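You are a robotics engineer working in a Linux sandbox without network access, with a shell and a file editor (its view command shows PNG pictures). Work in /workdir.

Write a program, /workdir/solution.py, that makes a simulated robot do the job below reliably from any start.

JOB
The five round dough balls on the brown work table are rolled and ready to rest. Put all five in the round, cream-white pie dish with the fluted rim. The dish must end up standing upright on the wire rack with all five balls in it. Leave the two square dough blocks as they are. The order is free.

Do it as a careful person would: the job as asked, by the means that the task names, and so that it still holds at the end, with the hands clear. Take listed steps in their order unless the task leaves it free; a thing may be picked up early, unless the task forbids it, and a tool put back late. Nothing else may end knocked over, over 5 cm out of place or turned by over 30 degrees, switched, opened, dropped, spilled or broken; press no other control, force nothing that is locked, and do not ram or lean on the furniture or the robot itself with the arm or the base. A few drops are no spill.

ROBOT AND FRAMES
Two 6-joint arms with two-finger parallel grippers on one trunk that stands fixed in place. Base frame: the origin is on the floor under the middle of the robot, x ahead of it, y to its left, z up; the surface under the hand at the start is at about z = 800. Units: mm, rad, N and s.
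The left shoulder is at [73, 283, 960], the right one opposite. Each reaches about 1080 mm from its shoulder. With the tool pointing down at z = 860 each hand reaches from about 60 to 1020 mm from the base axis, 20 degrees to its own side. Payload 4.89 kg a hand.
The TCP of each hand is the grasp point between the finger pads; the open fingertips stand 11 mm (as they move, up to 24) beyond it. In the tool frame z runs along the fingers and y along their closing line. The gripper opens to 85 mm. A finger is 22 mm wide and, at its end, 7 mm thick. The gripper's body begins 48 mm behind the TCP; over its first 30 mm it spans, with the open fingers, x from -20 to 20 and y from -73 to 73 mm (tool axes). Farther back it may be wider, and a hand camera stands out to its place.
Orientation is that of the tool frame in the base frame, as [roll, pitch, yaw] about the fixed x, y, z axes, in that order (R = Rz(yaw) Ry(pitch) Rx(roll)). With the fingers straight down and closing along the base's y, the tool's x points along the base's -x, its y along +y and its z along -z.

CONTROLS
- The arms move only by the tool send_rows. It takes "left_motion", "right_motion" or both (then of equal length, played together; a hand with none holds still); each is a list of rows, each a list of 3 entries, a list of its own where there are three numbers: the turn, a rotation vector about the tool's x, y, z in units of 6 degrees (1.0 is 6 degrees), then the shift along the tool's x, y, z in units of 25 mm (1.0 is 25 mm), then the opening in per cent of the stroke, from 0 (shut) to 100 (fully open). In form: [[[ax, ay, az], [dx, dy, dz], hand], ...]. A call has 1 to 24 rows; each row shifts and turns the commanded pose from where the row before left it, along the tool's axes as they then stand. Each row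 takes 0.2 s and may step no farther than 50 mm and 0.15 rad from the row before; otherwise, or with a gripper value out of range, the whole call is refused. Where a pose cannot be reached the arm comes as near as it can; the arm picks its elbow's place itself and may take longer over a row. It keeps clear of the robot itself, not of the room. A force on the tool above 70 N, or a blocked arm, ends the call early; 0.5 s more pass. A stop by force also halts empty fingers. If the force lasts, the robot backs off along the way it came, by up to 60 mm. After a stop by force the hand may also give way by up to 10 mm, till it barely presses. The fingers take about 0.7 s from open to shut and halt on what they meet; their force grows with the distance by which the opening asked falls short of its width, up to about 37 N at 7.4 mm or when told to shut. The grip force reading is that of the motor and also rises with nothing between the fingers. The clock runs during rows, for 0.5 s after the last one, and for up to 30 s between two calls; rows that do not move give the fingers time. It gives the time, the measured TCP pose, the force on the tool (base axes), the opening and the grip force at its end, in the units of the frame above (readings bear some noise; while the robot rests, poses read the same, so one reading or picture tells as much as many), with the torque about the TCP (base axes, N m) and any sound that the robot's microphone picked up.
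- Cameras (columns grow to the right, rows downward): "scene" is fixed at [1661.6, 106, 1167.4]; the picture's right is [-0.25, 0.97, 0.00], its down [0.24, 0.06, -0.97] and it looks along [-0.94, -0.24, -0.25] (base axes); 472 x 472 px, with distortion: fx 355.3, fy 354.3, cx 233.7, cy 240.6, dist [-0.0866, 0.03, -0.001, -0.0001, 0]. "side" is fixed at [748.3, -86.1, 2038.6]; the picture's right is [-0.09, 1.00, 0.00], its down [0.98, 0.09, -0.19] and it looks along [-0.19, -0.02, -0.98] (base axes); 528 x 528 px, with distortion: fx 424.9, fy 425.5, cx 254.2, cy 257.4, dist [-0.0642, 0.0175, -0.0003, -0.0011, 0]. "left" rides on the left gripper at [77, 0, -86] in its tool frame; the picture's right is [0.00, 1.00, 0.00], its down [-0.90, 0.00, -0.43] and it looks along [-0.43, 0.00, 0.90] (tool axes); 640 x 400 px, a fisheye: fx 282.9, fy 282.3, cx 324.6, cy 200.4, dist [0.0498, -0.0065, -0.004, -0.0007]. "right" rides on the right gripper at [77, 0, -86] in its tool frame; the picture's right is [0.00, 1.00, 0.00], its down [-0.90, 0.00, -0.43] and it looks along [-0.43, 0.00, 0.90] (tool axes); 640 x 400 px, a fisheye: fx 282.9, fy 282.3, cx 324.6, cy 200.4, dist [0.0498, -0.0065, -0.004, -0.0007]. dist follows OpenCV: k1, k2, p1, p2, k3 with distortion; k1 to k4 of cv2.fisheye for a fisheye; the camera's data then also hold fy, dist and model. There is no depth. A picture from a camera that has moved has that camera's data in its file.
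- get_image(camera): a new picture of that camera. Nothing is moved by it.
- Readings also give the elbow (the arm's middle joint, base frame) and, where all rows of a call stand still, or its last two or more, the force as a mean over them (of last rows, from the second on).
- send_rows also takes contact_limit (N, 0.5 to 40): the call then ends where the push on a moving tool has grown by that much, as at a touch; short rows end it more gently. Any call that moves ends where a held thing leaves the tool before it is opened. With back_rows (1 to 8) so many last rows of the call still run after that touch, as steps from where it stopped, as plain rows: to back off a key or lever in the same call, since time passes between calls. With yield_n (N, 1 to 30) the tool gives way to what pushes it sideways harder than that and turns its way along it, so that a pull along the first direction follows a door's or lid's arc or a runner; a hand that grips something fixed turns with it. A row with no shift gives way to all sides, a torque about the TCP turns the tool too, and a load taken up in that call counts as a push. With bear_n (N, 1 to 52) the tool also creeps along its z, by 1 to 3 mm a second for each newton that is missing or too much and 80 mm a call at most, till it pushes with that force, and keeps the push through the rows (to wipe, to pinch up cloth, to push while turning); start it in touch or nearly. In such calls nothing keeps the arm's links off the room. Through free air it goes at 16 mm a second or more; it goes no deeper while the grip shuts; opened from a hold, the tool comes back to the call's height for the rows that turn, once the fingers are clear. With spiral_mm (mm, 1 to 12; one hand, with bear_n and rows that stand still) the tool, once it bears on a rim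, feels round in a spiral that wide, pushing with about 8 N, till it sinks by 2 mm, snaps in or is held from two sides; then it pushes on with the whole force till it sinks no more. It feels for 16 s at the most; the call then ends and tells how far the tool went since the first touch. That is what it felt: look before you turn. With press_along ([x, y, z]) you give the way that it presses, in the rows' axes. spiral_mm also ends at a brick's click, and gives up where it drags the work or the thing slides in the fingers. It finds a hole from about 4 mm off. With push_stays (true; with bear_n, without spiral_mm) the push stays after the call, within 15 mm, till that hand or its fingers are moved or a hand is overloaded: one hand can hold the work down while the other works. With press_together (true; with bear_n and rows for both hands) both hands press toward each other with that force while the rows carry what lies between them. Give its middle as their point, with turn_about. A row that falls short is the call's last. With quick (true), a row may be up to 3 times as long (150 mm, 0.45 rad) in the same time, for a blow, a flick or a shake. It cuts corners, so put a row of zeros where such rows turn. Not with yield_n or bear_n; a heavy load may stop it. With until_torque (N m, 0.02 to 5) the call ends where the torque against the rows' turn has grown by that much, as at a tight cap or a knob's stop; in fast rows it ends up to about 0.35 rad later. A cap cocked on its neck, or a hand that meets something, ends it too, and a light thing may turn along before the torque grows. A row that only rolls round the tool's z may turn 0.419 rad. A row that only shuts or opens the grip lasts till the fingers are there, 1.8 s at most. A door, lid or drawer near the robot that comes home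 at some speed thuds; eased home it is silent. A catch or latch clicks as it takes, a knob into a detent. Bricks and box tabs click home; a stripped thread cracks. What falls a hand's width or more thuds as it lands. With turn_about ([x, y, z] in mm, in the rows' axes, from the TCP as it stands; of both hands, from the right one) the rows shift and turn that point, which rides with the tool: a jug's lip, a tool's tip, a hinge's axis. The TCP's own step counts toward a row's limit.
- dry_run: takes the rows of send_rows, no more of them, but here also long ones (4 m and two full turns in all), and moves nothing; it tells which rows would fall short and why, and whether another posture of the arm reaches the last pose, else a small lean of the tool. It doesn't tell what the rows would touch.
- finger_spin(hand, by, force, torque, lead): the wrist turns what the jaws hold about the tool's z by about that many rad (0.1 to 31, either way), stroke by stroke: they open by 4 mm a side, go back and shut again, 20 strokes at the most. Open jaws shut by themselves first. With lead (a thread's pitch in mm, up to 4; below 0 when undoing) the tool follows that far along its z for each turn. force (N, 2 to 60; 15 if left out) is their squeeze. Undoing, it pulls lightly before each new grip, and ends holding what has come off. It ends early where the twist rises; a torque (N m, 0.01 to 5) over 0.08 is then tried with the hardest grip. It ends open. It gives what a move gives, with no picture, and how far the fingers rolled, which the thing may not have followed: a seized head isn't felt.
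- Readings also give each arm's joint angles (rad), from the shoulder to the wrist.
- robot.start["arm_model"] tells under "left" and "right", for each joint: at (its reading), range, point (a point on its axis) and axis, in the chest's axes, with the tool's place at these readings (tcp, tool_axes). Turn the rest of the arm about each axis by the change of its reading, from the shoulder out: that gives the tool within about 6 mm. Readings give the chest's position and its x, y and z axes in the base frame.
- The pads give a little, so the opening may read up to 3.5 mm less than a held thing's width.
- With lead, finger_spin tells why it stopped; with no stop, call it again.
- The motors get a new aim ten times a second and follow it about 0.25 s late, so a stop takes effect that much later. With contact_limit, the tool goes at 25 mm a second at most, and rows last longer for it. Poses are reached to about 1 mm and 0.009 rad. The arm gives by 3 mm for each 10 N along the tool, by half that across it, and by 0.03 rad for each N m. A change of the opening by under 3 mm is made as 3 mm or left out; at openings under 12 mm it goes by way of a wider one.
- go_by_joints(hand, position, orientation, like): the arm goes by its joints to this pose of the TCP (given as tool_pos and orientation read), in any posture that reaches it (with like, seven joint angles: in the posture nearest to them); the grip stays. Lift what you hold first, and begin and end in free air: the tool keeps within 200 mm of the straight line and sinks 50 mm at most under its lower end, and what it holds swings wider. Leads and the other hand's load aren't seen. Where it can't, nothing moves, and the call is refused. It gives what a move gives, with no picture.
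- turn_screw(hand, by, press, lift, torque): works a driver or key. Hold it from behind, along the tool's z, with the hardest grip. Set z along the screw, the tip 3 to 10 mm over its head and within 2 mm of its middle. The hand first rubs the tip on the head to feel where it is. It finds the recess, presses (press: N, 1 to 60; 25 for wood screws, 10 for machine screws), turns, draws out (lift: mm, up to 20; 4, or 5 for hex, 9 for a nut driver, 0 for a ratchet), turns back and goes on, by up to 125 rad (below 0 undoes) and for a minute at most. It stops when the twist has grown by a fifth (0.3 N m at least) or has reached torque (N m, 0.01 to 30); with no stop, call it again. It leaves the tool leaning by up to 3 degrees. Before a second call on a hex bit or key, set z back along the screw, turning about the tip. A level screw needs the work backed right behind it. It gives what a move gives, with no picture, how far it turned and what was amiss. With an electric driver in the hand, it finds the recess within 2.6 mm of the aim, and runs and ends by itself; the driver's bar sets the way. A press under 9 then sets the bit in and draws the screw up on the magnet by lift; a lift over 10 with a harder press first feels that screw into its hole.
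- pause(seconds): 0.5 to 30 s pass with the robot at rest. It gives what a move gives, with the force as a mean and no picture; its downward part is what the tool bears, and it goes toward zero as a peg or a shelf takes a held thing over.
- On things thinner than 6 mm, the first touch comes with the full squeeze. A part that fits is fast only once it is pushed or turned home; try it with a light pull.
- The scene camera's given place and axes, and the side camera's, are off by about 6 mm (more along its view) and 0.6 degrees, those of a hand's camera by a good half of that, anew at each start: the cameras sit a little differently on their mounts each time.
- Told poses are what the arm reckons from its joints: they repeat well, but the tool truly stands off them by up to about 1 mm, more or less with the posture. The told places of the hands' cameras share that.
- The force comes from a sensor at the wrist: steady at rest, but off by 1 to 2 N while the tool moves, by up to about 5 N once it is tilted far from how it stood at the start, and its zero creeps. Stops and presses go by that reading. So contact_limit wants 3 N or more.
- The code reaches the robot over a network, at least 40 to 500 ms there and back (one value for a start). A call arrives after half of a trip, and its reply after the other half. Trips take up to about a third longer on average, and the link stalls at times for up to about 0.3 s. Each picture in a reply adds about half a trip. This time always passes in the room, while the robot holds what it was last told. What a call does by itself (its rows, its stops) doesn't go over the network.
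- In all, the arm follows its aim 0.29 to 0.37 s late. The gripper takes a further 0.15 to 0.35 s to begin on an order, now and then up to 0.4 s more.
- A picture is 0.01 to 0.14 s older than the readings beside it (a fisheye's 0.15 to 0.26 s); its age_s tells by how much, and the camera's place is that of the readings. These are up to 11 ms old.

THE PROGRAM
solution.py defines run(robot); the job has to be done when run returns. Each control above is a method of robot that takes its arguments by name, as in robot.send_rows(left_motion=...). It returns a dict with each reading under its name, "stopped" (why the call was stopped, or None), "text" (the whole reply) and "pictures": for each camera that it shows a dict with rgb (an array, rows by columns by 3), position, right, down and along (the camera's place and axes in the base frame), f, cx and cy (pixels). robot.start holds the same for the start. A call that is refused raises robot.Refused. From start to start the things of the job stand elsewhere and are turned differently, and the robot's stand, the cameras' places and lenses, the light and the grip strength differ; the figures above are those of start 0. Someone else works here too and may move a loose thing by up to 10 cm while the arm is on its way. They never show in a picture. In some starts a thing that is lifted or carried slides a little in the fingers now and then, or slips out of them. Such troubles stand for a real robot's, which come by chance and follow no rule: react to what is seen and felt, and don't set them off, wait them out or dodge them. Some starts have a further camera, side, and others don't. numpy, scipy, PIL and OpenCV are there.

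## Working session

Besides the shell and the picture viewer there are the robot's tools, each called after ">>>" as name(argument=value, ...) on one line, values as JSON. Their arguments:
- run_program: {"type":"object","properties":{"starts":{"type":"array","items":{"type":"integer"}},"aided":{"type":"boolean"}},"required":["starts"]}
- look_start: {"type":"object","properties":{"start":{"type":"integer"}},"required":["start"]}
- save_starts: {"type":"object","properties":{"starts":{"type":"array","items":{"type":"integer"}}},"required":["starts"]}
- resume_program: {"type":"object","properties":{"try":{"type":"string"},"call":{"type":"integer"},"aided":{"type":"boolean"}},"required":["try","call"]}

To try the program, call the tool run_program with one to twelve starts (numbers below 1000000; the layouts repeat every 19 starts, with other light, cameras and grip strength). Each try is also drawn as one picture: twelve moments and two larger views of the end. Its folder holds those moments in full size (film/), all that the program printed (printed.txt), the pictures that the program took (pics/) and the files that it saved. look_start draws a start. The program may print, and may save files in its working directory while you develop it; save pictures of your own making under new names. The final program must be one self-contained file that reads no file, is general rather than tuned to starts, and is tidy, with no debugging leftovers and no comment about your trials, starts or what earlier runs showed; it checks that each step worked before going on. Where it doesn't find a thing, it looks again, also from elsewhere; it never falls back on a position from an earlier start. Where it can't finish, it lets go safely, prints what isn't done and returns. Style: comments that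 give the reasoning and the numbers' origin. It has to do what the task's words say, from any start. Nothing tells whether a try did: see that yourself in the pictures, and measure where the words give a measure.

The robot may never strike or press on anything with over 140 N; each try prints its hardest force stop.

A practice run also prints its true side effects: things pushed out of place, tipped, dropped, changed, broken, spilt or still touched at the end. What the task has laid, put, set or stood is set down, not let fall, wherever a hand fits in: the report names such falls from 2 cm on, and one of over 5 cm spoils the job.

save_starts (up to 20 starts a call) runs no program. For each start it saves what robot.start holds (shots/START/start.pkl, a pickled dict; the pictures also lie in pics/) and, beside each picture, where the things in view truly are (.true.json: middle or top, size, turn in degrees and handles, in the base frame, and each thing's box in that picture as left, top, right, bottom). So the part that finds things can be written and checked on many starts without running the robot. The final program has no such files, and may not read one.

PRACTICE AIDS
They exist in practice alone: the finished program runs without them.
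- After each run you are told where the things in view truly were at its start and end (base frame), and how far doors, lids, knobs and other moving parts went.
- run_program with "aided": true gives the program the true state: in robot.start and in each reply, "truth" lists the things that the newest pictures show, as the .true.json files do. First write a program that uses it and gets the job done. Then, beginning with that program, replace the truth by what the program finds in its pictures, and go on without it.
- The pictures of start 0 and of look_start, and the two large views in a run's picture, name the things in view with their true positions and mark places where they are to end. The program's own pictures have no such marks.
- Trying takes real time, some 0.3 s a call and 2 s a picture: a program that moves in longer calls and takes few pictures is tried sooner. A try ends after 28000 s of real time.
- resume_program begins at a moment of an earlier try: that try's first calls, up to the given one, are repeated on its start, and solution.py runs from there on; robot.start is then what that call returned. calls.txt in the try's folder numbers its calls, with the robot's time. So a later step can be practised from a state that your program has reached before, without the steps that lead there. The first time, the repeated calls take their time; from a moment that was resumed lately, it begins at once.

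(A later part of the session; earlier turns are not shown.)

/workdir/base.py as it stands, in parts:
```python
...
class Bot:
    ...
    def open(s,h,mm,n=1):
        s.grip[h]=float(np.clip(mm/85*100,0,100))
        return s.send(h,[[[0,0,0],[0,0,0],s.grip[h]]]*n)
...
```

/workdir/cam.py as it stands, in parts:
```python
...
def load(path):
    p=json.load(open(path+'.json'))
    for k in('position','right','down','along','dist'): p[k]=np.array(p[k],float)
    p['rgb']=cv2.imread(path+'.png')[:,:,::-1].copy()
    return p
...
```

View /workdir/v/a.png

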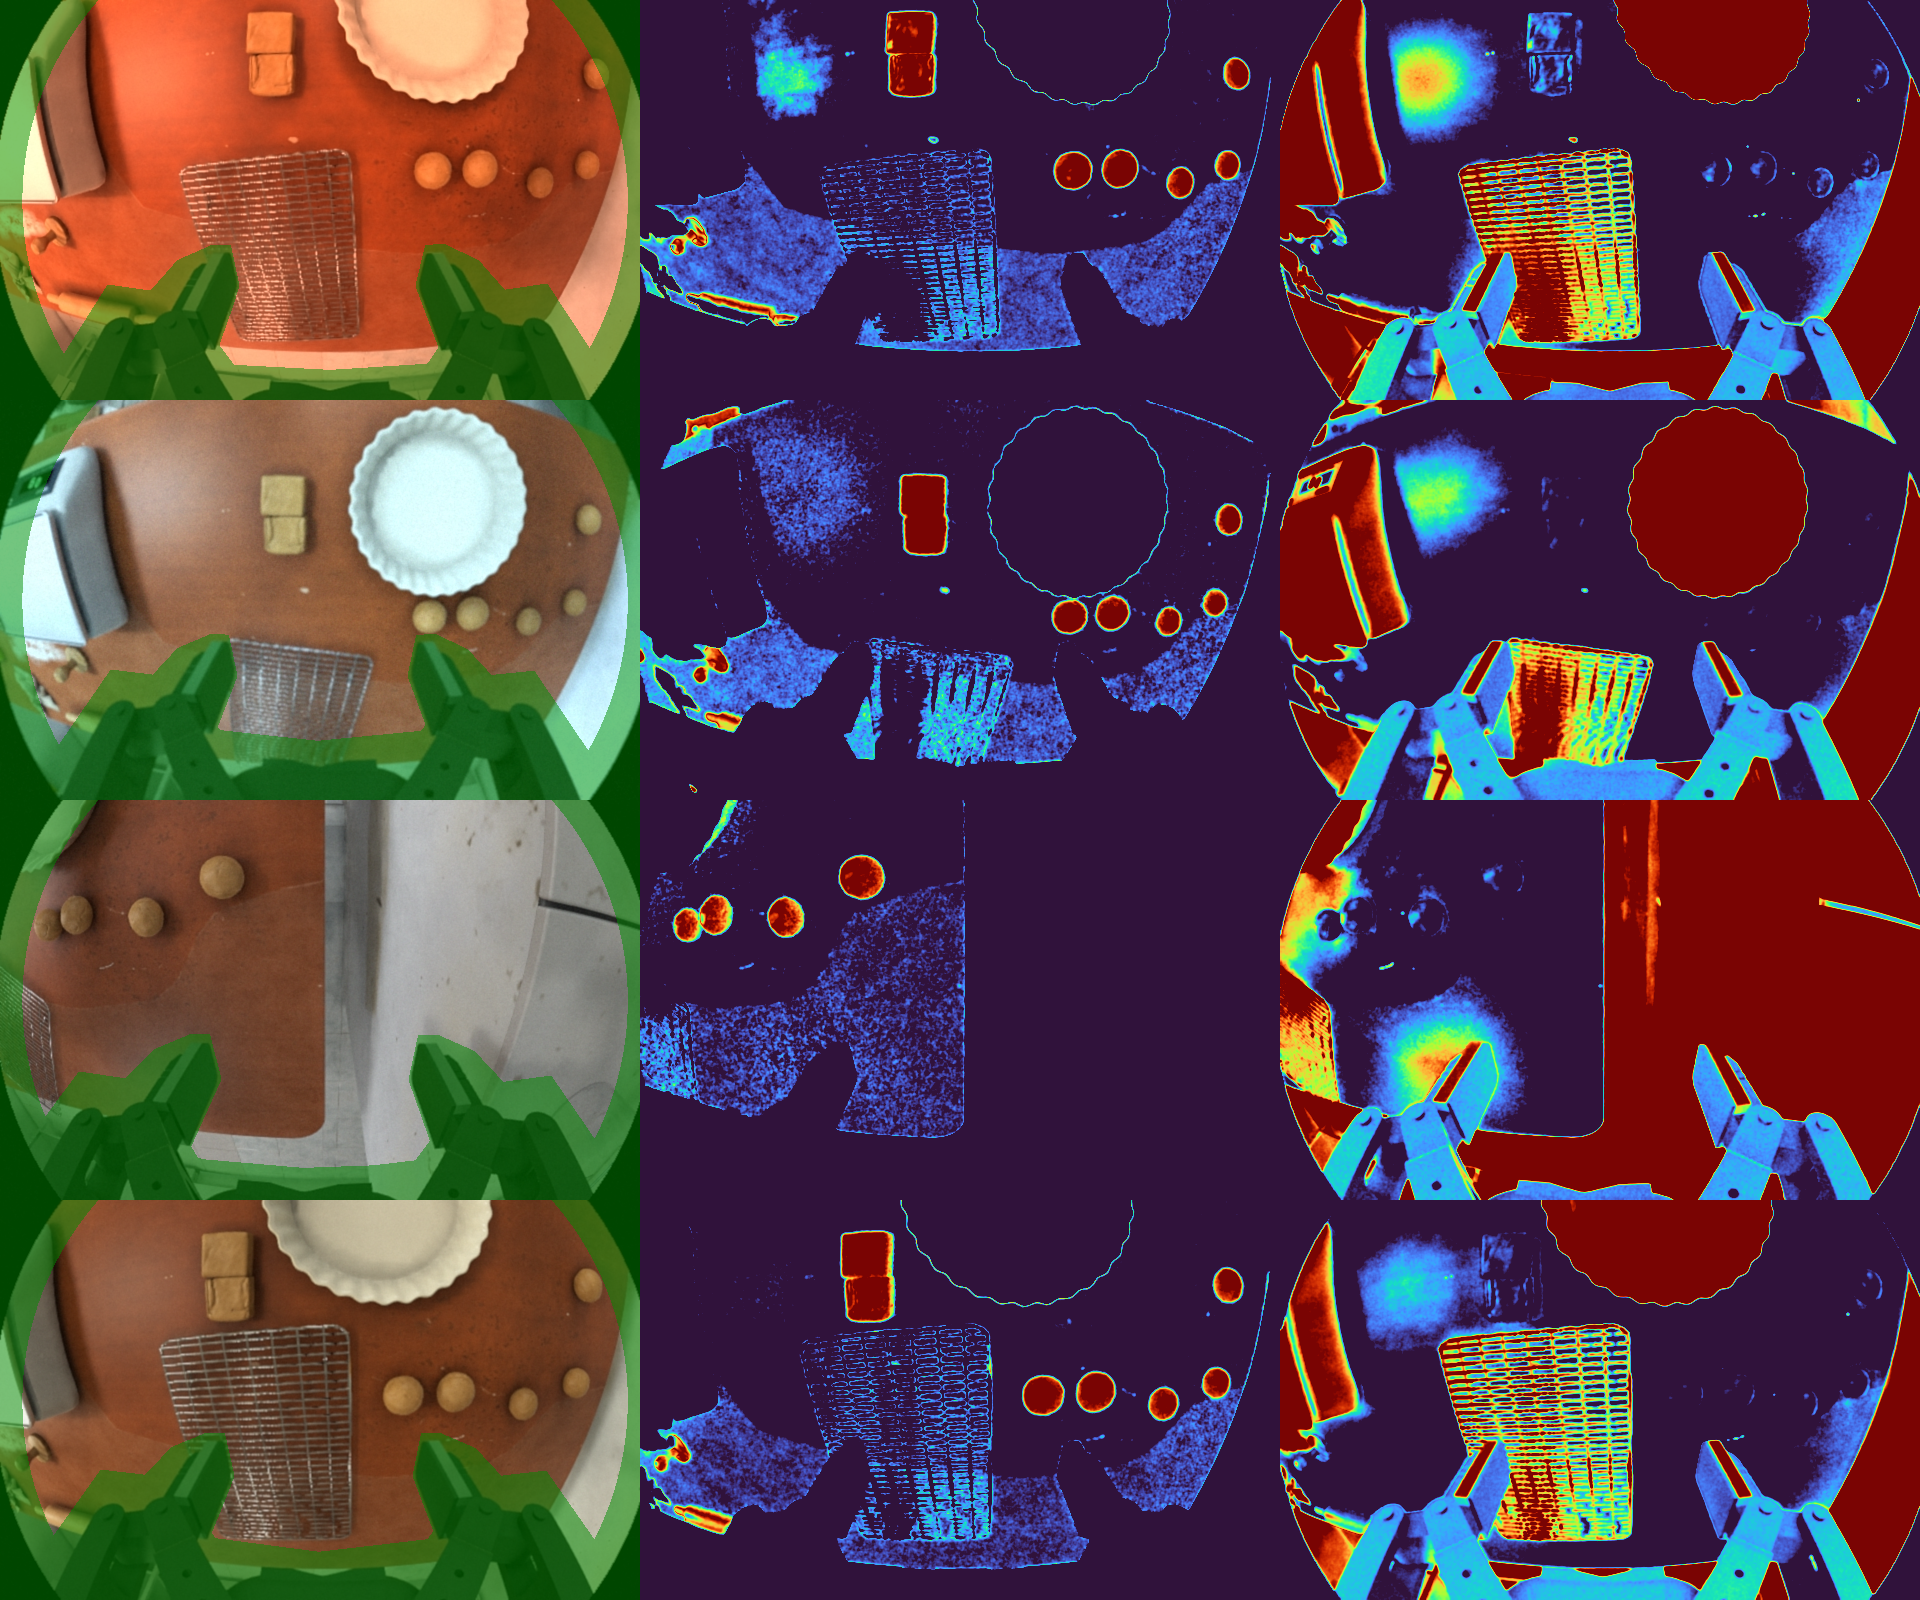

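```bash
cd /workdir && ls && cat src/p0_head.py && cat src/p1_see.py
```

```text
base.py
calib.py
cam.py
colmap.py
colstat.py
exp1.py
kin.py
mont.py
pics
runs
shots
solution.py
src
start0
summ.py
tsee.py
v
"""Put five dough balls into the pie dish and stand the dish on the wire rack.

The right hand sets the balls into the dish one by one. Then both hands carry the
dish by opposite sides of its wall: full, it weighs about 14 N at 0.12 m from the
rim, which is more torque than one pair of jaws is sure to hold.

Things are found with the hand cameras, and looked at again from close by just before
they are touched, since someone may have moved them. Lengths are in mm, angles in rad.
"""
from collections import namedtuple

import cv2
import numpy as np
from scipy import ndimage
from scipy.spatial.transform import Rotation

# The things. Heights are above what they stand on.
TABLE_Z = 800.0
BALLS = 5
BALL_MIDDLE = 19.0       # the balls are 50 to 57 wide and 37 to 41 high
BALL_TOP = 41.0
BALL_SQUAT = 0.78        # half height over radius
BLOCK_RADIUS = 38.0      # half the diagonal of a square block
DISH_HEIGHT = 45.0
DISH_FLOOR = 7.0
DISH_RIM = 126.0         # outer radius, midway between the crests and hollows of the flutes
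DISH_FOOT = 104.0
DISH_FLAT = 96.0         # radius of the flat floor inside
WALL_TOP = 122.8         # radius of the middle of the wall at the rim
WALL_LEAN = np.radians(30)
RACK_HEIGHT = 18.0
RACK_HALF = np.array([200.0, 130.0])

# The robot, from its description and arm_model.
HANDS = ("left", "right")
STROKE = 85.0
UP = np.array([0.0, 0.0, 1.0])
POINTING_DOWN = np.diag([-1.0, 1.0, -1.0])

Pose = namedtuple("Pose", "p R")
Ball = namedtuple("Ball", "centre radius width")
Rack = namedtuple("Rack", "xy yaw")


def turn(axis, angle):
    return Rotation.from_euler(axis, angle).as_matrix()


def heading(angle):
    """Level unit vectors for one angle or an array of them."""
    return np.stack([np.cos(angle), np.sin(angle), np.zeros_like(angle)], -1)


def at(xy, z):
    xy = np.asarray(xy, float)[..., :2]
    return np.concatenate([xy, np.full(xy.shape[:-1] + (1,), float(z))], -1)


def apart(a, b):
    """Distance on the table's plane."""
    return np.linalg.norm(np.asarray(a)[..., :2] - np.asarray(b)[..., :2], axis=-1)


def grid(*axes):
    return np.stack(np.meshgrid(*axes, indexing="ij"), -1)


def tip_reach(opening):
    """How far the fingertips stand beyond the TCP: they swing on 57 mm links, from 11 (open) to 24."""
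    return np.sqrt(57.0 ** 2 - (opening / 2 - 5.5) ** 2) - 32.4


# ---------------------------------------------------------------- seeing

class Camera:
    """A picture with the geometry that maps points of the base frame into it."""

    def __init__(self, picture, shift=0.0):
        self.picture = picture
        self.position = np.asarray(picture["position"], float) + shift
        self.axes = np.array([picture["right"], picture["down"], picture["along"]], float)

    def project(self, points):
        x, y, z = np.moveaxis((points - self.position) @ self.axes.T, -1, 0)
        picture, k = self.picture, self.picture["dist"]
        if picture["model"] == "fisheye":
            off_axis = np.hypot(x, y) + 1e-9
            angle = np.minimum(np.arctan2(off_axis, z), 1.4)
            scale = angle * np.polyval([k[3], k[2], k[1], k[0], 1], angle ** 2) / off_axis
            a, b = x * scale, y * scale
        else:
            a, b = np.clip([x, y] / np.maximum(z, 1), -1.2, 1.2)
            r2 = a * a + b * b
            scale = np.polyval([k[4], k[1], k[0], 1], r2)
            a, b = (a * scale + 2 * k[2] * a * b + k[3] * (r2 + 2 * a * a),
                    b * scale + 2 * k[3] * a * b + k[2] * (r2 + 2 * b * b))
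        return np.stack([picture["cx"] + picture["f"] * a, picture["cy"] + picture["fy"] * b], -1)

    def sample(self, layer, points):
        """Values of a picture-sized layer where the points appear; 0 outside the picture."""
        pixels = self.project(points)
        return ndimage.map_coordinates(layer, [pixels[..., 1], pixels[..., 0]], order=1)

    def onto_level(self, point, z):
        """Where the line of sight through the point meets the height z."""
        ray = point - self.position
        return self.position + ray * (z - self.position[2]) / ray[2]


def mount_error(picture, tool, opening):
    """How far a hand camera sits off its told place (tool axes), from the pads in its picture.

    The pads are at known places in the tool frame. Their faces are darker than their grey
    sides and than the table, so the right shift puts every edge between dark and light.
    """
    half, tip, step = opening / 2, tip_reach(opening), 0.6
    heel = tip - 37.5
    edges = [  # from, to, step to the dark side, step to the light side
        ([11, half, heel + 2], [11, half, tip - 4], [-step, 0, 0], [0, step, 0]),
        ([-11, half, heel + 8], [-11, half, tip - 4], [step, 0, 0], [-step, 0, 0]),
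        ([-8, half, tip], [8, half, tip], [0, 0, -step], [0, 0, step]),
        ([11, half + 1, heel], [11, half + 5, heel], [-step, 0, 0], [0, 0, step]),
    ]
    dark, light = (np.vstack([(np.linspace(edge[0], edge[1], 14) + edge[side]) * [1, finger, 1]
                              for edge in edges for finger in (1, -1)]) for side in (2, 3))
    camera = Camera(picture)
    grey = cv2.GaussianBlur(np.log(picture["rgb"].mean(2) + 8), (0, 0), 1.0)
    best = np.zeros(3)
    for span in (np.arange(-12, 12.1, 1.0), np.arange(-1, 1.1, 0.2)):
        shifts = best + grid(span, span, span).reshape(-1, 1, 3)
        contrast = (camera.sample(grey, tool.p + (light - shifts) @ tool.R.T)
                    - camera.sample(grey, tool.p + (dark - shifts) @ tool.R.T))
        score = np.tanh(3 * contrast).mean(1)
        best = shifts[score.argmax(), 0]
    return best if score.max() > 0.45 else None


class View(Camera):
    """A hand camera's picture, sorted by colour into dough, white dish and table."""

    def __init__(self, picture, tool, opening, mount):
        super().__init__(picture, tool.R @ mount)
        self.tool = tool
        value = picture["rgb"].astype(np.float32) / 255
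        linear = np.where(value < 0.04045, value / 12.92, ((value + 0.055) / 1.055) ** 2.4)
        gripper = self.gripper_mask(opening)
        rows, columns = np.indices(gripper.shape)
        in_lens = np.hypot(columns - picture["cx"], rows - picture["cy"]) < 1.07 * picture["f"]
        self.seen = (in_lens & (cv2.dilate(gripper, np.ones((5, 5))) == 0)).astype(np.float32)

        # The gripper is a neutral dark grey, so it tells the colour cast.
        card = linear[in_lens & (cv2.erode(gripper, np.ones((15, 15))) > 0)]
        card = card[card.sum(1) <= np.percentile(card.sum(1), 70)].mean(0) + 1e-4
        red, green, blue = cv2.split(cv2.GaussianBlur(linear * (card[1] / card), (0, 0), 0.7))

        # In linear light, glare changes saturation but not hue. Hue (0 red, 1 yellow) is about
        # 0.16 for the table and 0.45 for dough; saturation is 0.8 for both and 0.2 for the dish.
        self.saturation = (red - blue) / (red + 0.004)
        hue = (green - blue) / (np.maximum(red - blue, 0) + 0.004)
        self.dough = np.clip(np.minimum((hue - 0.31) / 0.1, (self.saturation - 0.6) / 0.12), -1, 1)
        self.light = np.sqrt(blue / card[1])
        self.white = np.clip(np.minimum((0.62 - self.saturation) / 0.15, self.light - 1.6), -1, 1)

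    def gripper_mask(self, opening):
        """The pixels that the hand's own fingers and palm cover."""
        half, tip = opening / 2, tip_reach(opening)
        solids = [  # each is the hull of cuts: (half depth in x, from y, to y, z) in tool axes
            [(11, half, half + 7, tip), (11, half, half + 18, tip - 12), (11, half, half + 22, tip - 38)],
            [(19, half + 3, half + 32, tip - 39), (19, 8, 72, -68)],
            [(37, 0, 40, -62), (37, 0, 40, -80)],
            [(14, 0, 24, -47), (14, 0, 24, -62)],
        ]
        mask = np.zeros(self.picture["rgb"].shape[:2], np.uint8)
        for cuts in solids:
            corners = np.array([(x, y, z) for depth, inner, outer, z in cuts
                                for x in (-depth, depth) for y in np.linspace(inner, outer, 3)])
            for finger in (1, -1):
                pixels = self.project(self.tool.p + (corners * [1, finger, 1]) @ self.tool.R.T)
                cv2.fillConvexPoly(mask, cv2.convexHull(np.round(pixels).astype(np.int32)), 1)
        return mask

    def plan(self, z, step, *layers):
        """The layers as maps of the level z, over the part of the table that the hands reach."""
        points = at(grid(np.arange(100, 1250, step), np.arange(-800, 600, step)), z)
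        pixels = self.project(points).astype(np.float32)
        maps = [cv2.remap(layer.astype(np.float32), pixels, None, cv2.INTER_LINEAR)
                for layer in (self.seen, *layers)]
        # Beyond 65 degrees from the vertical a map is too smeared to use.
        steep = apart(points, self.position) < 2.15 * (self.position[2] - z)
        return points, (maps[0] > 0.99) & steep, *maps[1:]


def fit_circle(points, centre, radius, fixed=False):
    """Circle through 2D points, with outliers weighted down; gives centre, radius and residuals."""
    for scale in (4, 4, 3, 2, 2, 2, 2, 2):
        distance = np.linalg.norm(points - centre, axis=1)
        weight = 1 / (1 + ((distance - radius) / scale) ** 2)
        slope = np.c_[(points - centre) / distance[:, None], np.full(len(points), float(not fixed))]
        change = np.linalg.lstsq(slope * weight[:, None], (distance - radius) * weight, rcond=1e-3)[0]
        centre, radius = centre + change[:2], radius + change[2]
    return centre, radius, np.linalg.norm(points - centre, axis=1) - radius


def outline_ball(view, guess):
    """The ball whose middle is near the guess, from its outline; None if that isn't round.

    The outline is traced on a plane square to the line of sight. The result lies on that
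    plane, and its width is measured along the line on which the fingers close.
    """
    centre = np.array(guess, float)
    ways = heading(np.radians(np.arange(0, 360, 5)))[:, :2]
    radii = np.arange(8, 46, 0.5)
    for _ in range(3):
        sight = (centre - view.position) / np.linalg.norm(centre - view.position)
        across = np.cross(sight + [1e-6, 0, 0], UP)
        across /= np.linalg.norm(across)
        # Seen at a slant, a squat ball is an ellipse; shrinking one axis makes it a circle.
        axes = np.array([across, np.cross(sight, across)])
        axes[1] *= np.sqrt(sight[2] ** 2 + BALL_SQUAT ** 2 * (1 - sight[2] ** 2))
        points = centre + (ways[:, None] * radii[:, None]) @ axes
        seen = view.sample(view.seen, points) > 0.99
        dough = view.sample(view.dough, points)
        # The edge is the first lasting end of dough beyond 17 mm; highlights lie farther in.
        outside = (ndimage.uniform_filter1d(dough, 3) < 0) & (radii > 17)
        ends = (outside | ~seen).argmax(1)
        rays = np.arange(len(ways))
        found = outside[rays, ends] & seen[rays, ends] & (dough[rays, np.maximum(ends - 5, 0)] > 0)
        if found.mean() < 0.3:
            return None
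        edge = ways[found] * (radii[ends[found], None] - 0.25)
        middle, radius, residual = fit_circle(edge, np.zeros(2), np.median(radii[ends[found]]))
        centre = centre + middle @ axes
    # A block's corners stand 5 mm and more off any circle; a ball stays within about 2 mm.
    if not 21 < radius < 32 or np.mean(abs(residual) < 2.5) < 0.8:
        return None
    along_jaws = (edge - middle)[abs(residual) < 4] @ axes @ view.tool.R[:, 1]
    width = np.ptp(along_jaws) if min(along_jaws.max(), -along_jaws.min()) > 0.8 * radius else 2 * radius
    return Ball(centre, radius, width)


def find_dough(view, z=TABLE_Z):
    """The balls that lie on the level z, and the middles of other dough-coloured things."""
    step = 2.0
    points, seen, dough = view.plan(z + BALL_MIDDLE, step, view.dough)
    mask = ndimage.binary_fill_holes(ndimage.binary_opening(seen & (dough > 0)))
    depth = ndimage.gaussian_filter(ndimage.distance_transform_edt(mask) * step, 1)
    balls, others = [], []
    while depth.max() > 15:
        guess = points[np.unravel_index(depth.argmax(), depth.shape)]
        depth[apart(points, guess) < 36] = 0
        ball = outline_ball(view, guess)
        if ball is None:
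            others.append(guess)
        elif all(apart(ball.centre, known.centre) > 30 for known in balls):
            balls.append(ball._replace(centre=view.onto_level(ball.centre, z + BALL_MIDDLE)))
    return balls, others


def find_dish(view, z=TABLE_Z):
    """Middle of the foot of a dish that stands on the level z, or None."""
    step = 3.0
    points, seen, white = view.plan(z + DISH_HEIGHT, step, view.white)
    span = np.arange(-48, 49) * step
    radius = np.linalg.norm(grid(span, span), axis=-1) - DISH_RIM
    # White just inside the rim and not white just outside; balls cover neither ring.
    wall, outside = (-20 < radius) & (radius < -4), (4 < radius) & (radius < 16)
    kernel = (wall / wall.sum() - outside / outside.sum()) / 2
    match = cv2.filter2D(white * seen, -1, kernel, borderType=cv2.BORDER_CONSTANT)
    if match.max() < 0.3:
        return None
    centre = points[np.unravel_index(match.argmax(), match.shape)]
    ways = heading(np.radians(np.arange(0, 360, 2)))
    radii = DISH_RIM + np.arange(-12, 12, 0.5)
    for _ in range(2):
        points = centre + ways[:, None] * radii[:, None]
        light = view.sample(view.light, points)
        fall = -ndimage.gaussian_filter1d(light, 2, order=1)
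        found = ((view.sample(view.seen, points).min(1) > 0.99)
                 & (view.sample(view.white, points[:, 6]) > 0) & (light[:, 6] > 1.3 * light[:, -4]))
        if found.mean() < 0.3:
            return None
        edge = ways[found, :2] * radii[fall[found].argmax(1), None]
        middle, _, residual = fit_circle(edge, np.zeros(2), DISH_RIM, fixed=True)
        centre = centre + at(middle, 0)
    # The flutes are 2 mm either side of the circle.
    return at(centre, z) if np.sum(abs(residual) < 4) > 0.3 * len(ways) and np.median(abs(residual)) < 3 else None


def find_rack(view):
    """The rack, from its wires: thin grey lines on the saturated table. None if not seen."""
    step = 2.0
    points, seen, saturation = view.plan(TABLE_Z + RACK_HEIGHT - 2, step, view.saturation)
    background = cv2.morphologyEx(saturation, cv2.MORPH_CLOSE, np.ones((7, 7)))
    # Wires say nothing over the grey floor, nor where the dish or the fingers hide them.
    telling = ndimage.binary_erosion(seen, iterations=3) & (background > 0.55)
    wire = np.clip((background - saturation - 0.04) / 0.08, 0, 1) * telling
    vote = (np.minimum(4 * cv2.blur(wire, (9, 9)), 1) * 2 - 1) * telling

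    # Coarse: the 400 x 260 rectangle that holds most wire, tried at every 4 degrees.
    coarse = cv2.resize(vote.astype(np.float32), None, fx=0.25, fy=0.25, interpolation=cv2.INTER_AREA)
    span = np.arange(-31, 32) * 4 * step
    best = (0, None)
    for yaw in np.radians(np.arange(0, 180, 4)):
        inside = (abs(grid(span, span) @ turn("z", yaw)[:2, :2]) < RACK_HALF).all(-1)
        match = cv2.filter2D(coarse, -1, inside / inside.sum(), borderType=cv2.BORDER_CONSTANT)
        if match.max() > best[0]:
            index = np.array(np.unravel_index(match.argmax(), match.shape))
            best = (match.max(), np.r_[points[0, 0, :2] + (4 * index + 1.5) * step, yaw])
    if best[0] < 0.25:
        return None

    # Fine: the frame is a wire with bare table outside it.
    def frame(margin):
        a, b = RACK_HALF + margin
        long, short = np.linspace(-180, 180, 37), np.linspace(-110, 110, 23)
        return np.array([[[x, y] for y in (-b, b) for x in long] + [[x, y] for x in (-a, a) for y in short]])

    rings = np.vstack([frame(margin) for margin in (-2, 6, 11, 16)])
    place = best[1]
    for reach, spread in ((24, 0.07), (4, 0.012)):
        shifts = place[:2] + grid(*[np.linspace(-reach, reach, 13)] * 2).reshape(-1, 2)
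        blurred = cv2.GaussianBlur(wire, (0, 0), 0.5 + reach / 24)
        trials = []
        for yaw in place[2] + np.linspace(-spread, spread, 9):
            cells = (shifts[:, None, None] + rings @ turn("z", yaw)[:2, :2].T - points[0, 0, :2]) / step
            values = ndimage.map_coordinates(blurred, np.moveaxis(cells, -1, 0), order=1).mean(2)
            score = values[:, 0] - values[:, 1:].mean(1)
            trials.append((score.max(), *shifts[score.argmax()], yaw))
        score, *place = max(trials)
    return Rack(np.array(place[:2]), place[2]) if score > 0.25 else None
```

```bash
cd /workdir && cat base.py && cat kin.py && cat tsee.py && cat summ.py && cat exp1.py && ls runs | tail -30
```

```text
import numpy as np, cv2, time
from scipy.spatial.transform import Rotation as Rot
DOWN=np.array([[-1.,0,0],[0,1,0],[0,0,-1]])
def Rz(a): return Rot.from_euler('z',a).as_matrix()
def Rv(v): return Rot.from_rotvec(v).as_matrix()
class Bot:
    def __init__(s,robot):
        s.r=robot; s.last=robot.start; s.grip={h:100. for h in('left','right')}
    def pose(s,h):
        return np.array(s.last[h+'_tool_pos'],float),Rot.from_euler('xyz',s.last[h+'_orientation']).as_matrix()
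    def rows(s,h,way,grip,step=40,turn=.12):
        p,R=s.pose(h); rows=[]
        for q,Q in way:
            q=np.array(q,float); Q=R if Q is None else Q
            w=Rot.from_matrix(R.T@Q).as_rotvec()
            n=int(max(1,np.ceil(np.linalg.norm(q-p)/step),np.ceil(np.linalg.norm(w)/turn)))
            d=(q-p)/n
            for i in range(n):
                rows.append([(w/n/np.radians(6)).tolist(),(R.T@d/25).tolist(),grip])
                R=R@Rv(w/n)
            p=q
        return rows
    def send(s,h,rows,**kw):
        t=time.time()
        for i in range(0,len(rows),24):
            s.last=s.r.send_rows(**{h+'_motion':rows[i:i+24]},**kw)
            if s.last['stopped']: break
        s.show(h,time.time()-t)
        return s.last
    def show(s,h,t=0):
        l=s.last
        print(h,'t',l['clock'],'pos',l[h+'_tool_pos'],'ori',l[h+'_orientation'],'F',l[h+'_force'],'T',l[h+'_wrist_torque'],'open',l[h+'_opening'],'gf',l[h+'_grasp_force'],'stop',l['stopped'],list(l.get('pictures',{})),round(t,2))
    def move(s,h,q,Q=None,step=40,turn=.12,**kw):
        return s.send(h,s.rows(h,[(q,Q)],s.grip[h],step,turn),**kw)
    def open(s,h,mm,n=1):
        s.grip[h]=float(np.clip(mm/85*100,0,100))
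        return s.send(h,[[[0,0,0],[0,0,0],s.grip[h]]]*n)
    def truth(s,name,rep=None):
        return [t for t in (rep or s.last).get('truth',[]) if t['name']==name and 'centre' in t]
import numpy as np
from scipy.spatial.transform import Rotation as Rot
BASE={'left':np.array([60.,420,960]),'right':np.array([60.,-420,960])}
def arm(hand,p,R):
    s=1 if hand=='right' else -1
    w=p-242*R[:,2]-BASE[hand]
    rho=np.hypot(w[0],w[1]); q=np.arctan2(w[1],w[0])-s*np.arcsin(134/rho)
    out=np.array([np.cos(q),np.sin(q),0]); a=np.array([-np.sin(q),np.cos(q),0])
    e=np.cross(R[:,2],a); e/=np.linalg.norm(e)
    w4=w-100*e
    d=np.hypot(w4@out,w4[2])
    q6=np.arctan2(R[:,1]@e,-R[:,0]@e)
    return 816-d,q6,BASE[hand]+(w4@out)*out+[0,0,w4[2]]
def grasp(c,az,beta,side,t=np.radians(28)):
    u=np.array([np.cos(az),np.sin(az),0]); up=np.array([0,0,1.])
    z=-u*np.sin(t)-up*np.cos(t); n=u*np.cos(t)-up*np.sin(t)
    y=n*side; R=np.c_[np.cross(y,z),y,z]@Rot.from_euler('y',-beta).as_matrix()
    return c+u*122+[0,0,45]+z*8,R
if __name__=='__main__':
    import pickle
    d=pickle.load(open('shots/0/start.pkl','rb'))
    for h in BASE:
        m=d['arm_model'][h]; P=np.array(m['point']); a=np.array(m['axis'][1])
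        f=lambda v:np.linalg.norm(v-(v@a)*a)
        print(f(P[3]-P[1]),f(P[4]-P[3]),(P[5]-P[0])@a,np.linalg.norm((P[6]-P[5])[:2]),P[5,2]-m['tcp'][2],m['at'])
        print(arm(h,np.array(d[h+'_tool_pos']),Rot.from_euler('xyz',d[h+'_orientation']).as_matrix()))
    print(grasp(np.array([0,0,0.]),np.pi/2,0.4,1))
    from summ import truth
    racks=[[t for t in truth(s) if t['name']=='rack'][0] for s in range(19)]
    for bl in (0,15,30):
      for br in (15,30,40):
        for phi in (140,160,180):
            ms=[]
            for r in racks:
                c=np.array(r['top']); best=-999
                for az in np.radians(np.arange(70,170,5)):
                    m=min(arm('left',*grasp(c,az,np.radians(bl),1))[0],arm('right',*grasp(c,az+np.radians(phi),np.radians(br),-1))[0])
                    best=max(best,m)
                ms.append(best)
            print(bl,br,phi,np.round(np.sort(ms)[:9]))
import pickle,sys,time
from summ import truth
exec(open('src/p0_head.py').read()+open('src/p1_see.py').read())
def sview(s,h):
    d=pickle.load(open(f'shots/{s}/start.pkl','rb')); p=d['pictures'][h]
    tool=Pose(np.array(d[h+'_tool_pos']),Rotation.from_euler('xyz',d[h+'_orientation']).as_matrix())
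    return View(p,tool,d[h+'_opening'],mount_error(p,tool,d[h+'_opening']))
def panel(v):
    im=v.picture['rgb'][:,:,::-1].copy()
    im[v.seen<.5]=im[v.seen<.5]//2+np.array([0,70,0],np.uint8)
    f=lambda a,lo,hi:cv2.applyColorMap(np.clip((a-lo)/(hi-lo)*255,0,255).astype(np.uint8),cv2.COLORMAP_TURBO)
    return np.hstack([im,f(v.dough,-1,1),f(v.white,-1,1)])
if __name__=='__main__':
    cv2.imwrite('v/a.png',np.vstack([panel(sview(s,h)) for s,h in((1,'right'),(31,'right'),(9,'left'),(16,'right'))]))
    E=[];D=[]
    for s in range(39):
        T=truth(s); B=np.array([t['centre'] for t in T if t['name']=='dough ball'])
        dish=[t for t in T if t['name']=='pie dish' and 'centre' in t][0]; rack=[t for t in T if t['name']=='rack'][0]
        for h in HANDS:
            v=sview(s,h); t0=time.time()
            balls,others=find_dough(v); d=find_dish(v); r=find_rack(v)
            es=[]
            for b in balls:
                i=apart(B,b.centre).argmin(); es.append(round(apart(B[i],b.centre),1)); E.append(np.r_[(b.centre-B[i])[:2],h=='left',b.radius,apart(b.centre,v.position)])
            if d is not None: D.append((d-dish['centre'])[:2])
            print(s,h,'balls',*es,'others',len(others),'dish',None if d is None else np.round((d-dish['centre'])[:2],1),'rack',r and (np.round(r.xy-rack['top'][:2]).tolist(),round((np.degrees(r.yaw)-rack['yaw']+90)%180-90)),round(time.time()-t0,1))
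    E=np.array(E); n=E[:,4]<200; print(np.median(E[n],0),np.std(E[n],0),np.mean(D,0),np.std(D,0))
import json,glob,pickle,sys
import numpy as np
from PIL import Image
def truth(s):
    T={}
    for f in glob.glob(f'shots/{s}/pics/*.true.json'):
        for t in json.load(open(f))['things']:
            k=(t['name'],tuple(t.get('centre',t.get('top'))))
            T[k]=t
    return list(T.values())
if __name__=='__main__':
  for s in map(int,sys.argv[1:]):
    d=pickle.load(open(f'shots/{s}/start.pkl','rb'))
    print('==',s,d['left_tool_pos'],d['right_tool_pos'],d['chest position'],{c:(p['rgb'].shape[:2],np.round(p['position']).tolist()) for c,p in d['pictures'].items() if c in('scene','side')})
    for t in sorted(truth(s),key=lambda t:t['name']):
        if 'centre' in t:
            if t['name']=='dough ball':
                c=np.array(t['corners']);r=np.linalg.norm(c[:,:2]-t['centre'][:2],axis=1).mean()
                print('  ',t['name'],t['centre'],'r',round(r,1),t['top_z'])
            else: print('  ',t['name'],t['centre'],t.get('size'),t.get('yaw'))
def run(robot):
    b=Bot(robot); b.show=lambda *a:None
    def dish():
        r=robot.get_image(camera='scene'); t=b.truth('pie dish',r)
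        return t[0] if t else None
    t0=b.truth('pie dish',robot.start)[0]
    for depth,tl in ((13,25),(6,25),(13,30)):
        d=np.array(t0['centre']); d[2]=845
        az=np.arctan2(-420-d[1],60-d[0]); u=np.array([np.cos(az),np.sin(az),0]); t=np.radians(tl)
        z=-u*np.sin(t)-np.array([0,0,np.cos(t)]); y=-u*np.cos(t)+np.array([0,0,np.sin(t)]); R=np.c_[np.cross(y,z),y,z]
        g=d+u*123+z*depth
        b.grip['right']=32
        b.move('right',g-z*50,R)
        t1=dish()
        if t1 and np.linalg.norm(np.array(t1['centre'])-t0['centre'])>3:
            print('moved',t0['centre'],t1['centre']); t0=t1; continue
        l=b.move('right',g,R,step=10,contact_limit=8); s1=l['stopped']
        l=b.open('right',0,5); o0=l['right_opening']; f0=l['right_force']
        l=b.move('right',g+[0,0,30],R,step=5); s2=l['stopped']
        l=b.last=robot.pause(seconds=2); t1=dish()
        print(depth,tl,'stop',s1,s2,'F0',f0,'open',o0,l['right_opening'],'gf',l['right_grasp_force'],'F',l['right_force'][2],'T',round(np.linalg.norm(l['right_wrist_torque']),2),'sag',round(np.degrees(Rot.from_matrix(R.T@b.pose('right')[1]).magnitude()),1),t1 and (t1['tilt'],t1['foot_top_z']))
        b.move('right',g+[0,0,-2],R,step=5)
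        b.open('right',27,3)
        b.move('right',g-z*50,R,step=20)
        t0=dish() or t0
002_start0
003_start0
004_start1
004_start10
004_start11
004_start12
004_start2
004_start3
004_start4
004_start5
004_start6
004_start7
004_start8
004_start9
```

View /workdir/start0/pics/000_side.png

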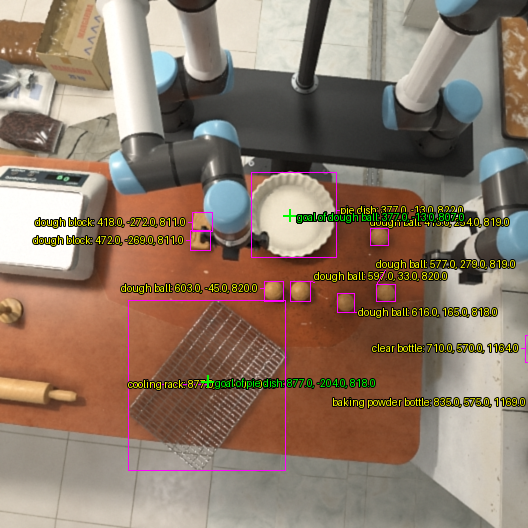

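View /workdir/start0/pics/000_scene.png

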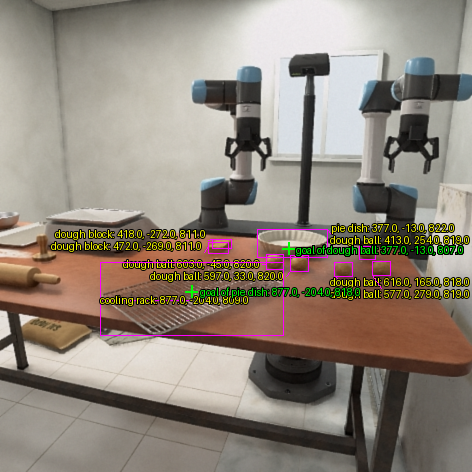

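```bash
cd /workdir && python3 summ.py 0 4 6 | head -60; python3 -c "
import pickle
d=pickle.load(open('shots/0/start.pkl','rb'))
print(d.keys()); print(d['arm_model']); print({k:v for k,v in d['pictures']['right'].items() if k!='rgb'}); print(d['text'])"; nproc
```

```text
== 0 [546.6, 329.0, 1112.4] [540.5, -148.2, 1104.5] [0.2, -0.1, 959.8] {'scene': ((472, 472), [1662.0, 106.0, 1167.0]), 'side': ((528, 528), [748.0, -86.0, 2039.0])}
   baking powder bottle [835.0, 575.0, 1169.0] [66.0, 66.0, 218.0] 0.0
   clear bottle [710.0, 570.0, 1164.0] [66.0, 66.0, 208.0] -90.0
   cooling rack [877.0, -204.0, 809.0] [400.0, 260.0, 18.0] 148.0
   dough ball [603.0, -45.0, 820.0] r 27.2 840.0
   dough ball [597.0, 33.0, 820.0] r 28.2 841.0
   dough ball [616.0, 165.0, 818.0] r 25.4 837.0
   dough ball [577.0, 279.0, 819.0] r 26.0 838.0
   dough ball [413.0, 254.0, 819.0] r 25.8 838.0
   dough block [472.0, -269.0, 811.0] None None
   dough block [418.0, -272.0, 811.0] None None
   pie dish [377.0, -13.0, 822.0] [252.0, 254.0, 45.0] -72.0
   steel dough pan [490.0, 735.0, 1085.0] [260.0, 320.0, 50.0] -88.0
== 4 [547.7, 280.6, 1079.7] [663.9, -310.2, 1098.5] [-0.0, 0.0, 960.0] {'scene': ((472, 472), [1503.0, -664.0, 1258.0]), 'side': ((528, 528), [710.0, -201.0, 2035.0])}
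   clear bottle [810.0, 570.0, 1164.0] [66.0, 66.0, 208.0] -90.0
   cooling rack [870.0, -443.0, 809.0] [400.0, 260.0, 18.0] 90.0
   dough ball [703.0, -45.0, 820.0] r 27.2 840.0
   dough ball [697.0, 33.0, 820.0] r 28.2 841.0
   dough ball [716.0, 165.0, 818.0] r 25.4 837.0
   dough ball [677.0, 279.0, 819.0] r 26.0 838.0
   dough ball [513.0, 254.0, 819.0] r 25.8 838.0
   dough block [572.0, -269.0, 811.0] None None
   dough block [518.0, -272.0, 811.0] None None
   lid [810.0, 570.0, 1263.0] [46.0, 46.0, 16.0] -90.0
   pie dish [454.0, -83.0, 822.0] [252.0, 254.0, 45.0] -170.0
== 6 [543.6, 271.3, 1079.5] [643.8, -238.9, 1048.7] [0.1, -0.2, 959.9] {'scene': ((472, 472), [1673.0, -395.0, 1174.0]), 'side': ((528, 528), [869.0, 109.0, 1996.0])}
   baking powder bottle [885.0, 525.0, 1169.0] [66.0, 66.0, 218.0] 0.0
   clear bottle [760.0, 520.0, 1164.0] [66.0, 66.0, 208.0] -90.0
   cooling rack [904.0, -389.0, 809.0] [400.0, 260.0, 18.0] -8.0
   dough ball [653.0, -95.0, 820.0] r 27.2 840.0
   dough ball [647.0, -17.0, 820.0] r 28.2 841.0
   dough ball [666.0, 115.0, 818.0] r 25.4 837.0
   dough ball [627.0, 229.0, 819.0] r 26.0 838.0
   dough ball [463.0, 204.0, 819.0] r 25.8 838.0
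   dough block [522.0, -319.0, 811.0] None None
   dough block [468.0, -322.0, 811.0] None None
   glossy yellow dough [609.0, 685.0, 1088.0] None None
   pie dish [449.0, -64.0, 822.0] [252.0, 254.0, 45.0] -82.0
   steel dough pan [540.0, 685.0, 1085.0] [260.0, 320.0, 50.0] -88.0
dict_keys(['stopped', 'text', 'clock', 'left_tool_pos', 'left_orientation', 'left_force', 'left_wrist_torque', 'left_opening', 'left_grasp_force', 'left_joint angles', 'left_elbow', 'right_tool_pos', 'right_orientation', 'right_force', 'right_wrist_torque', 'right_opening', 'right_grasp_force', 'right_joint angles', 'right_elbow', 'chest position', 'chest axes', 'pictures', 'arm_model'])
{'left': {'at': [-0.09006, -0.03438, 0.0, 1.68285, 1.64881, 1.56992, -0.09006], 'range': [[-2.96706, 2.96706], [-1.65806, 1.95477], [0.0, 0.0], [0.03491, 2.86234], [-1.15192, 4.76475], [-2.96706, 2.96706], [-3.05433, 3.05433]], 'point': [[60.0, 420.0, 0.0], [72.4, 282.6, 0.0], [72.4, 282.6, 0.0], [46.0, 411.7, 424.7], [435.3, 446.9, 394.4], [446.7, 320.4, 394.4], [546.4, 329.3, 294.4]], 'axis': [[0.0, 0.0, -1.0], [-0.09, 0.9959, 0.0], [0.0, 0.0, 0.0], [-0.09, 0.9959, 0.0], [0.09, -0.9959, 0.0], [0.9959, 0.09, 0.0006], [-0.0006, 0.0008, 1.0]], 'slides': [False, False, False, False, False, False, False], 'tcp': [546.5, 329.2, 152.4], 'tool_axes': [[-1.0, -0.0001, -0.0006], [-0.0001, 1.0, -0.0008], [0.0006, -0.0008, -1.0]]}, 'right': {'at': [0.26948, 0.10664, 0.0, 1.55631, 1.66347, 1.56992, 0.2707], 'range': [[-2.96706, 2.96706], [-1.65806, 1.95477], [0.0, 0.0], [0.03491, 2.86234], [-1.15192, 4.76475], [-2.96706, 2.96706], [-3.05433, 3.05433]], 'point': [[60.0, -420.0, 0.0], [23.3, -287.0, 0.0], [23.3, -287.0, 0.0], [101.7, -401.2, 422.6], [478.0, -297.3, 386.5], [444.2, -174.9, 386.5], [540.6, -148.2, 286.6]], 'axis':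 [[0.0, 0.0, 1.0], [-0.2662, 0.9639, 0.0], [0.0, 0.0, 0.0], [-0.2662, 0.9639, 0.0], [0.2662, -0.9639, 0.0], [-0.9639, -0.2662, -0.0005], [0.0002, 0.001, -1.0]], 'slides': [False, False, False, False, False, False, False], 'tcp': [540.6, -148.0, 144.5], 'tool_axes': [[-1.0, 0.0013, -0.0002], [0.0013, 1.0, 0.001], [0.0002, 0.001, -1.0]]}}
{'position': array([ 463.4, -148.5, 1191.3]), 'right': array([0.0013, 1.    , 0.002 ]), 'down': array([ 0.903 , -0.002 ,  0.4297]), 'along': array([ 0.4297,  0.0012, -0.903 ]), 'f': 282.9, 'cx': 324.6, 'cy': 200.4, 'fy': 282.3, 'dist': array([ 0.0498, -0.0065, -0.004 , -0.0007]), 'model': 'fisheye', 'age_s': 0.225}
clock: 0.0
left_tool_pos: [546.6, 329.0, 1112.4]
left_orientation: [3.141, 0.0, 3.141]
left_force: [0.0, 0.0, 0.0]
left_wrist_torque: [0.0, 0.0, 0.0]
left_opening: 85.1
left_grasp_force: 0.1
left_joint angles: [-0.091, -0.035, 0.0, 1.682, 1.649, 1.571, -0.091]
left_elbow: [46.2, 412.1, 1384.9]
right_tool_pos: [540.5, -148.2, 1104.5]
right_orientation: [3.14, 0.0, 3.14]
right_force: [0.0, 0.0, 0.0]
right_wrist_torque: [0.0, 0.0, 0.0]
right_opening: 85.1
right_grasp_force: 0.1
right_joint angles: [0.269, 0.106, 0.0, 1.557, 1.663, 1.571, 0.271]
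right_elbow: [102.0, -401.1, 1383.0]
chest position: [0.2, -0.1, 959.8]
chest axes: [[1.0, -0.0002, 0.0], [0.0002, 1.0, 0.0], [0.0, 0.0, 1.0]]
2
```

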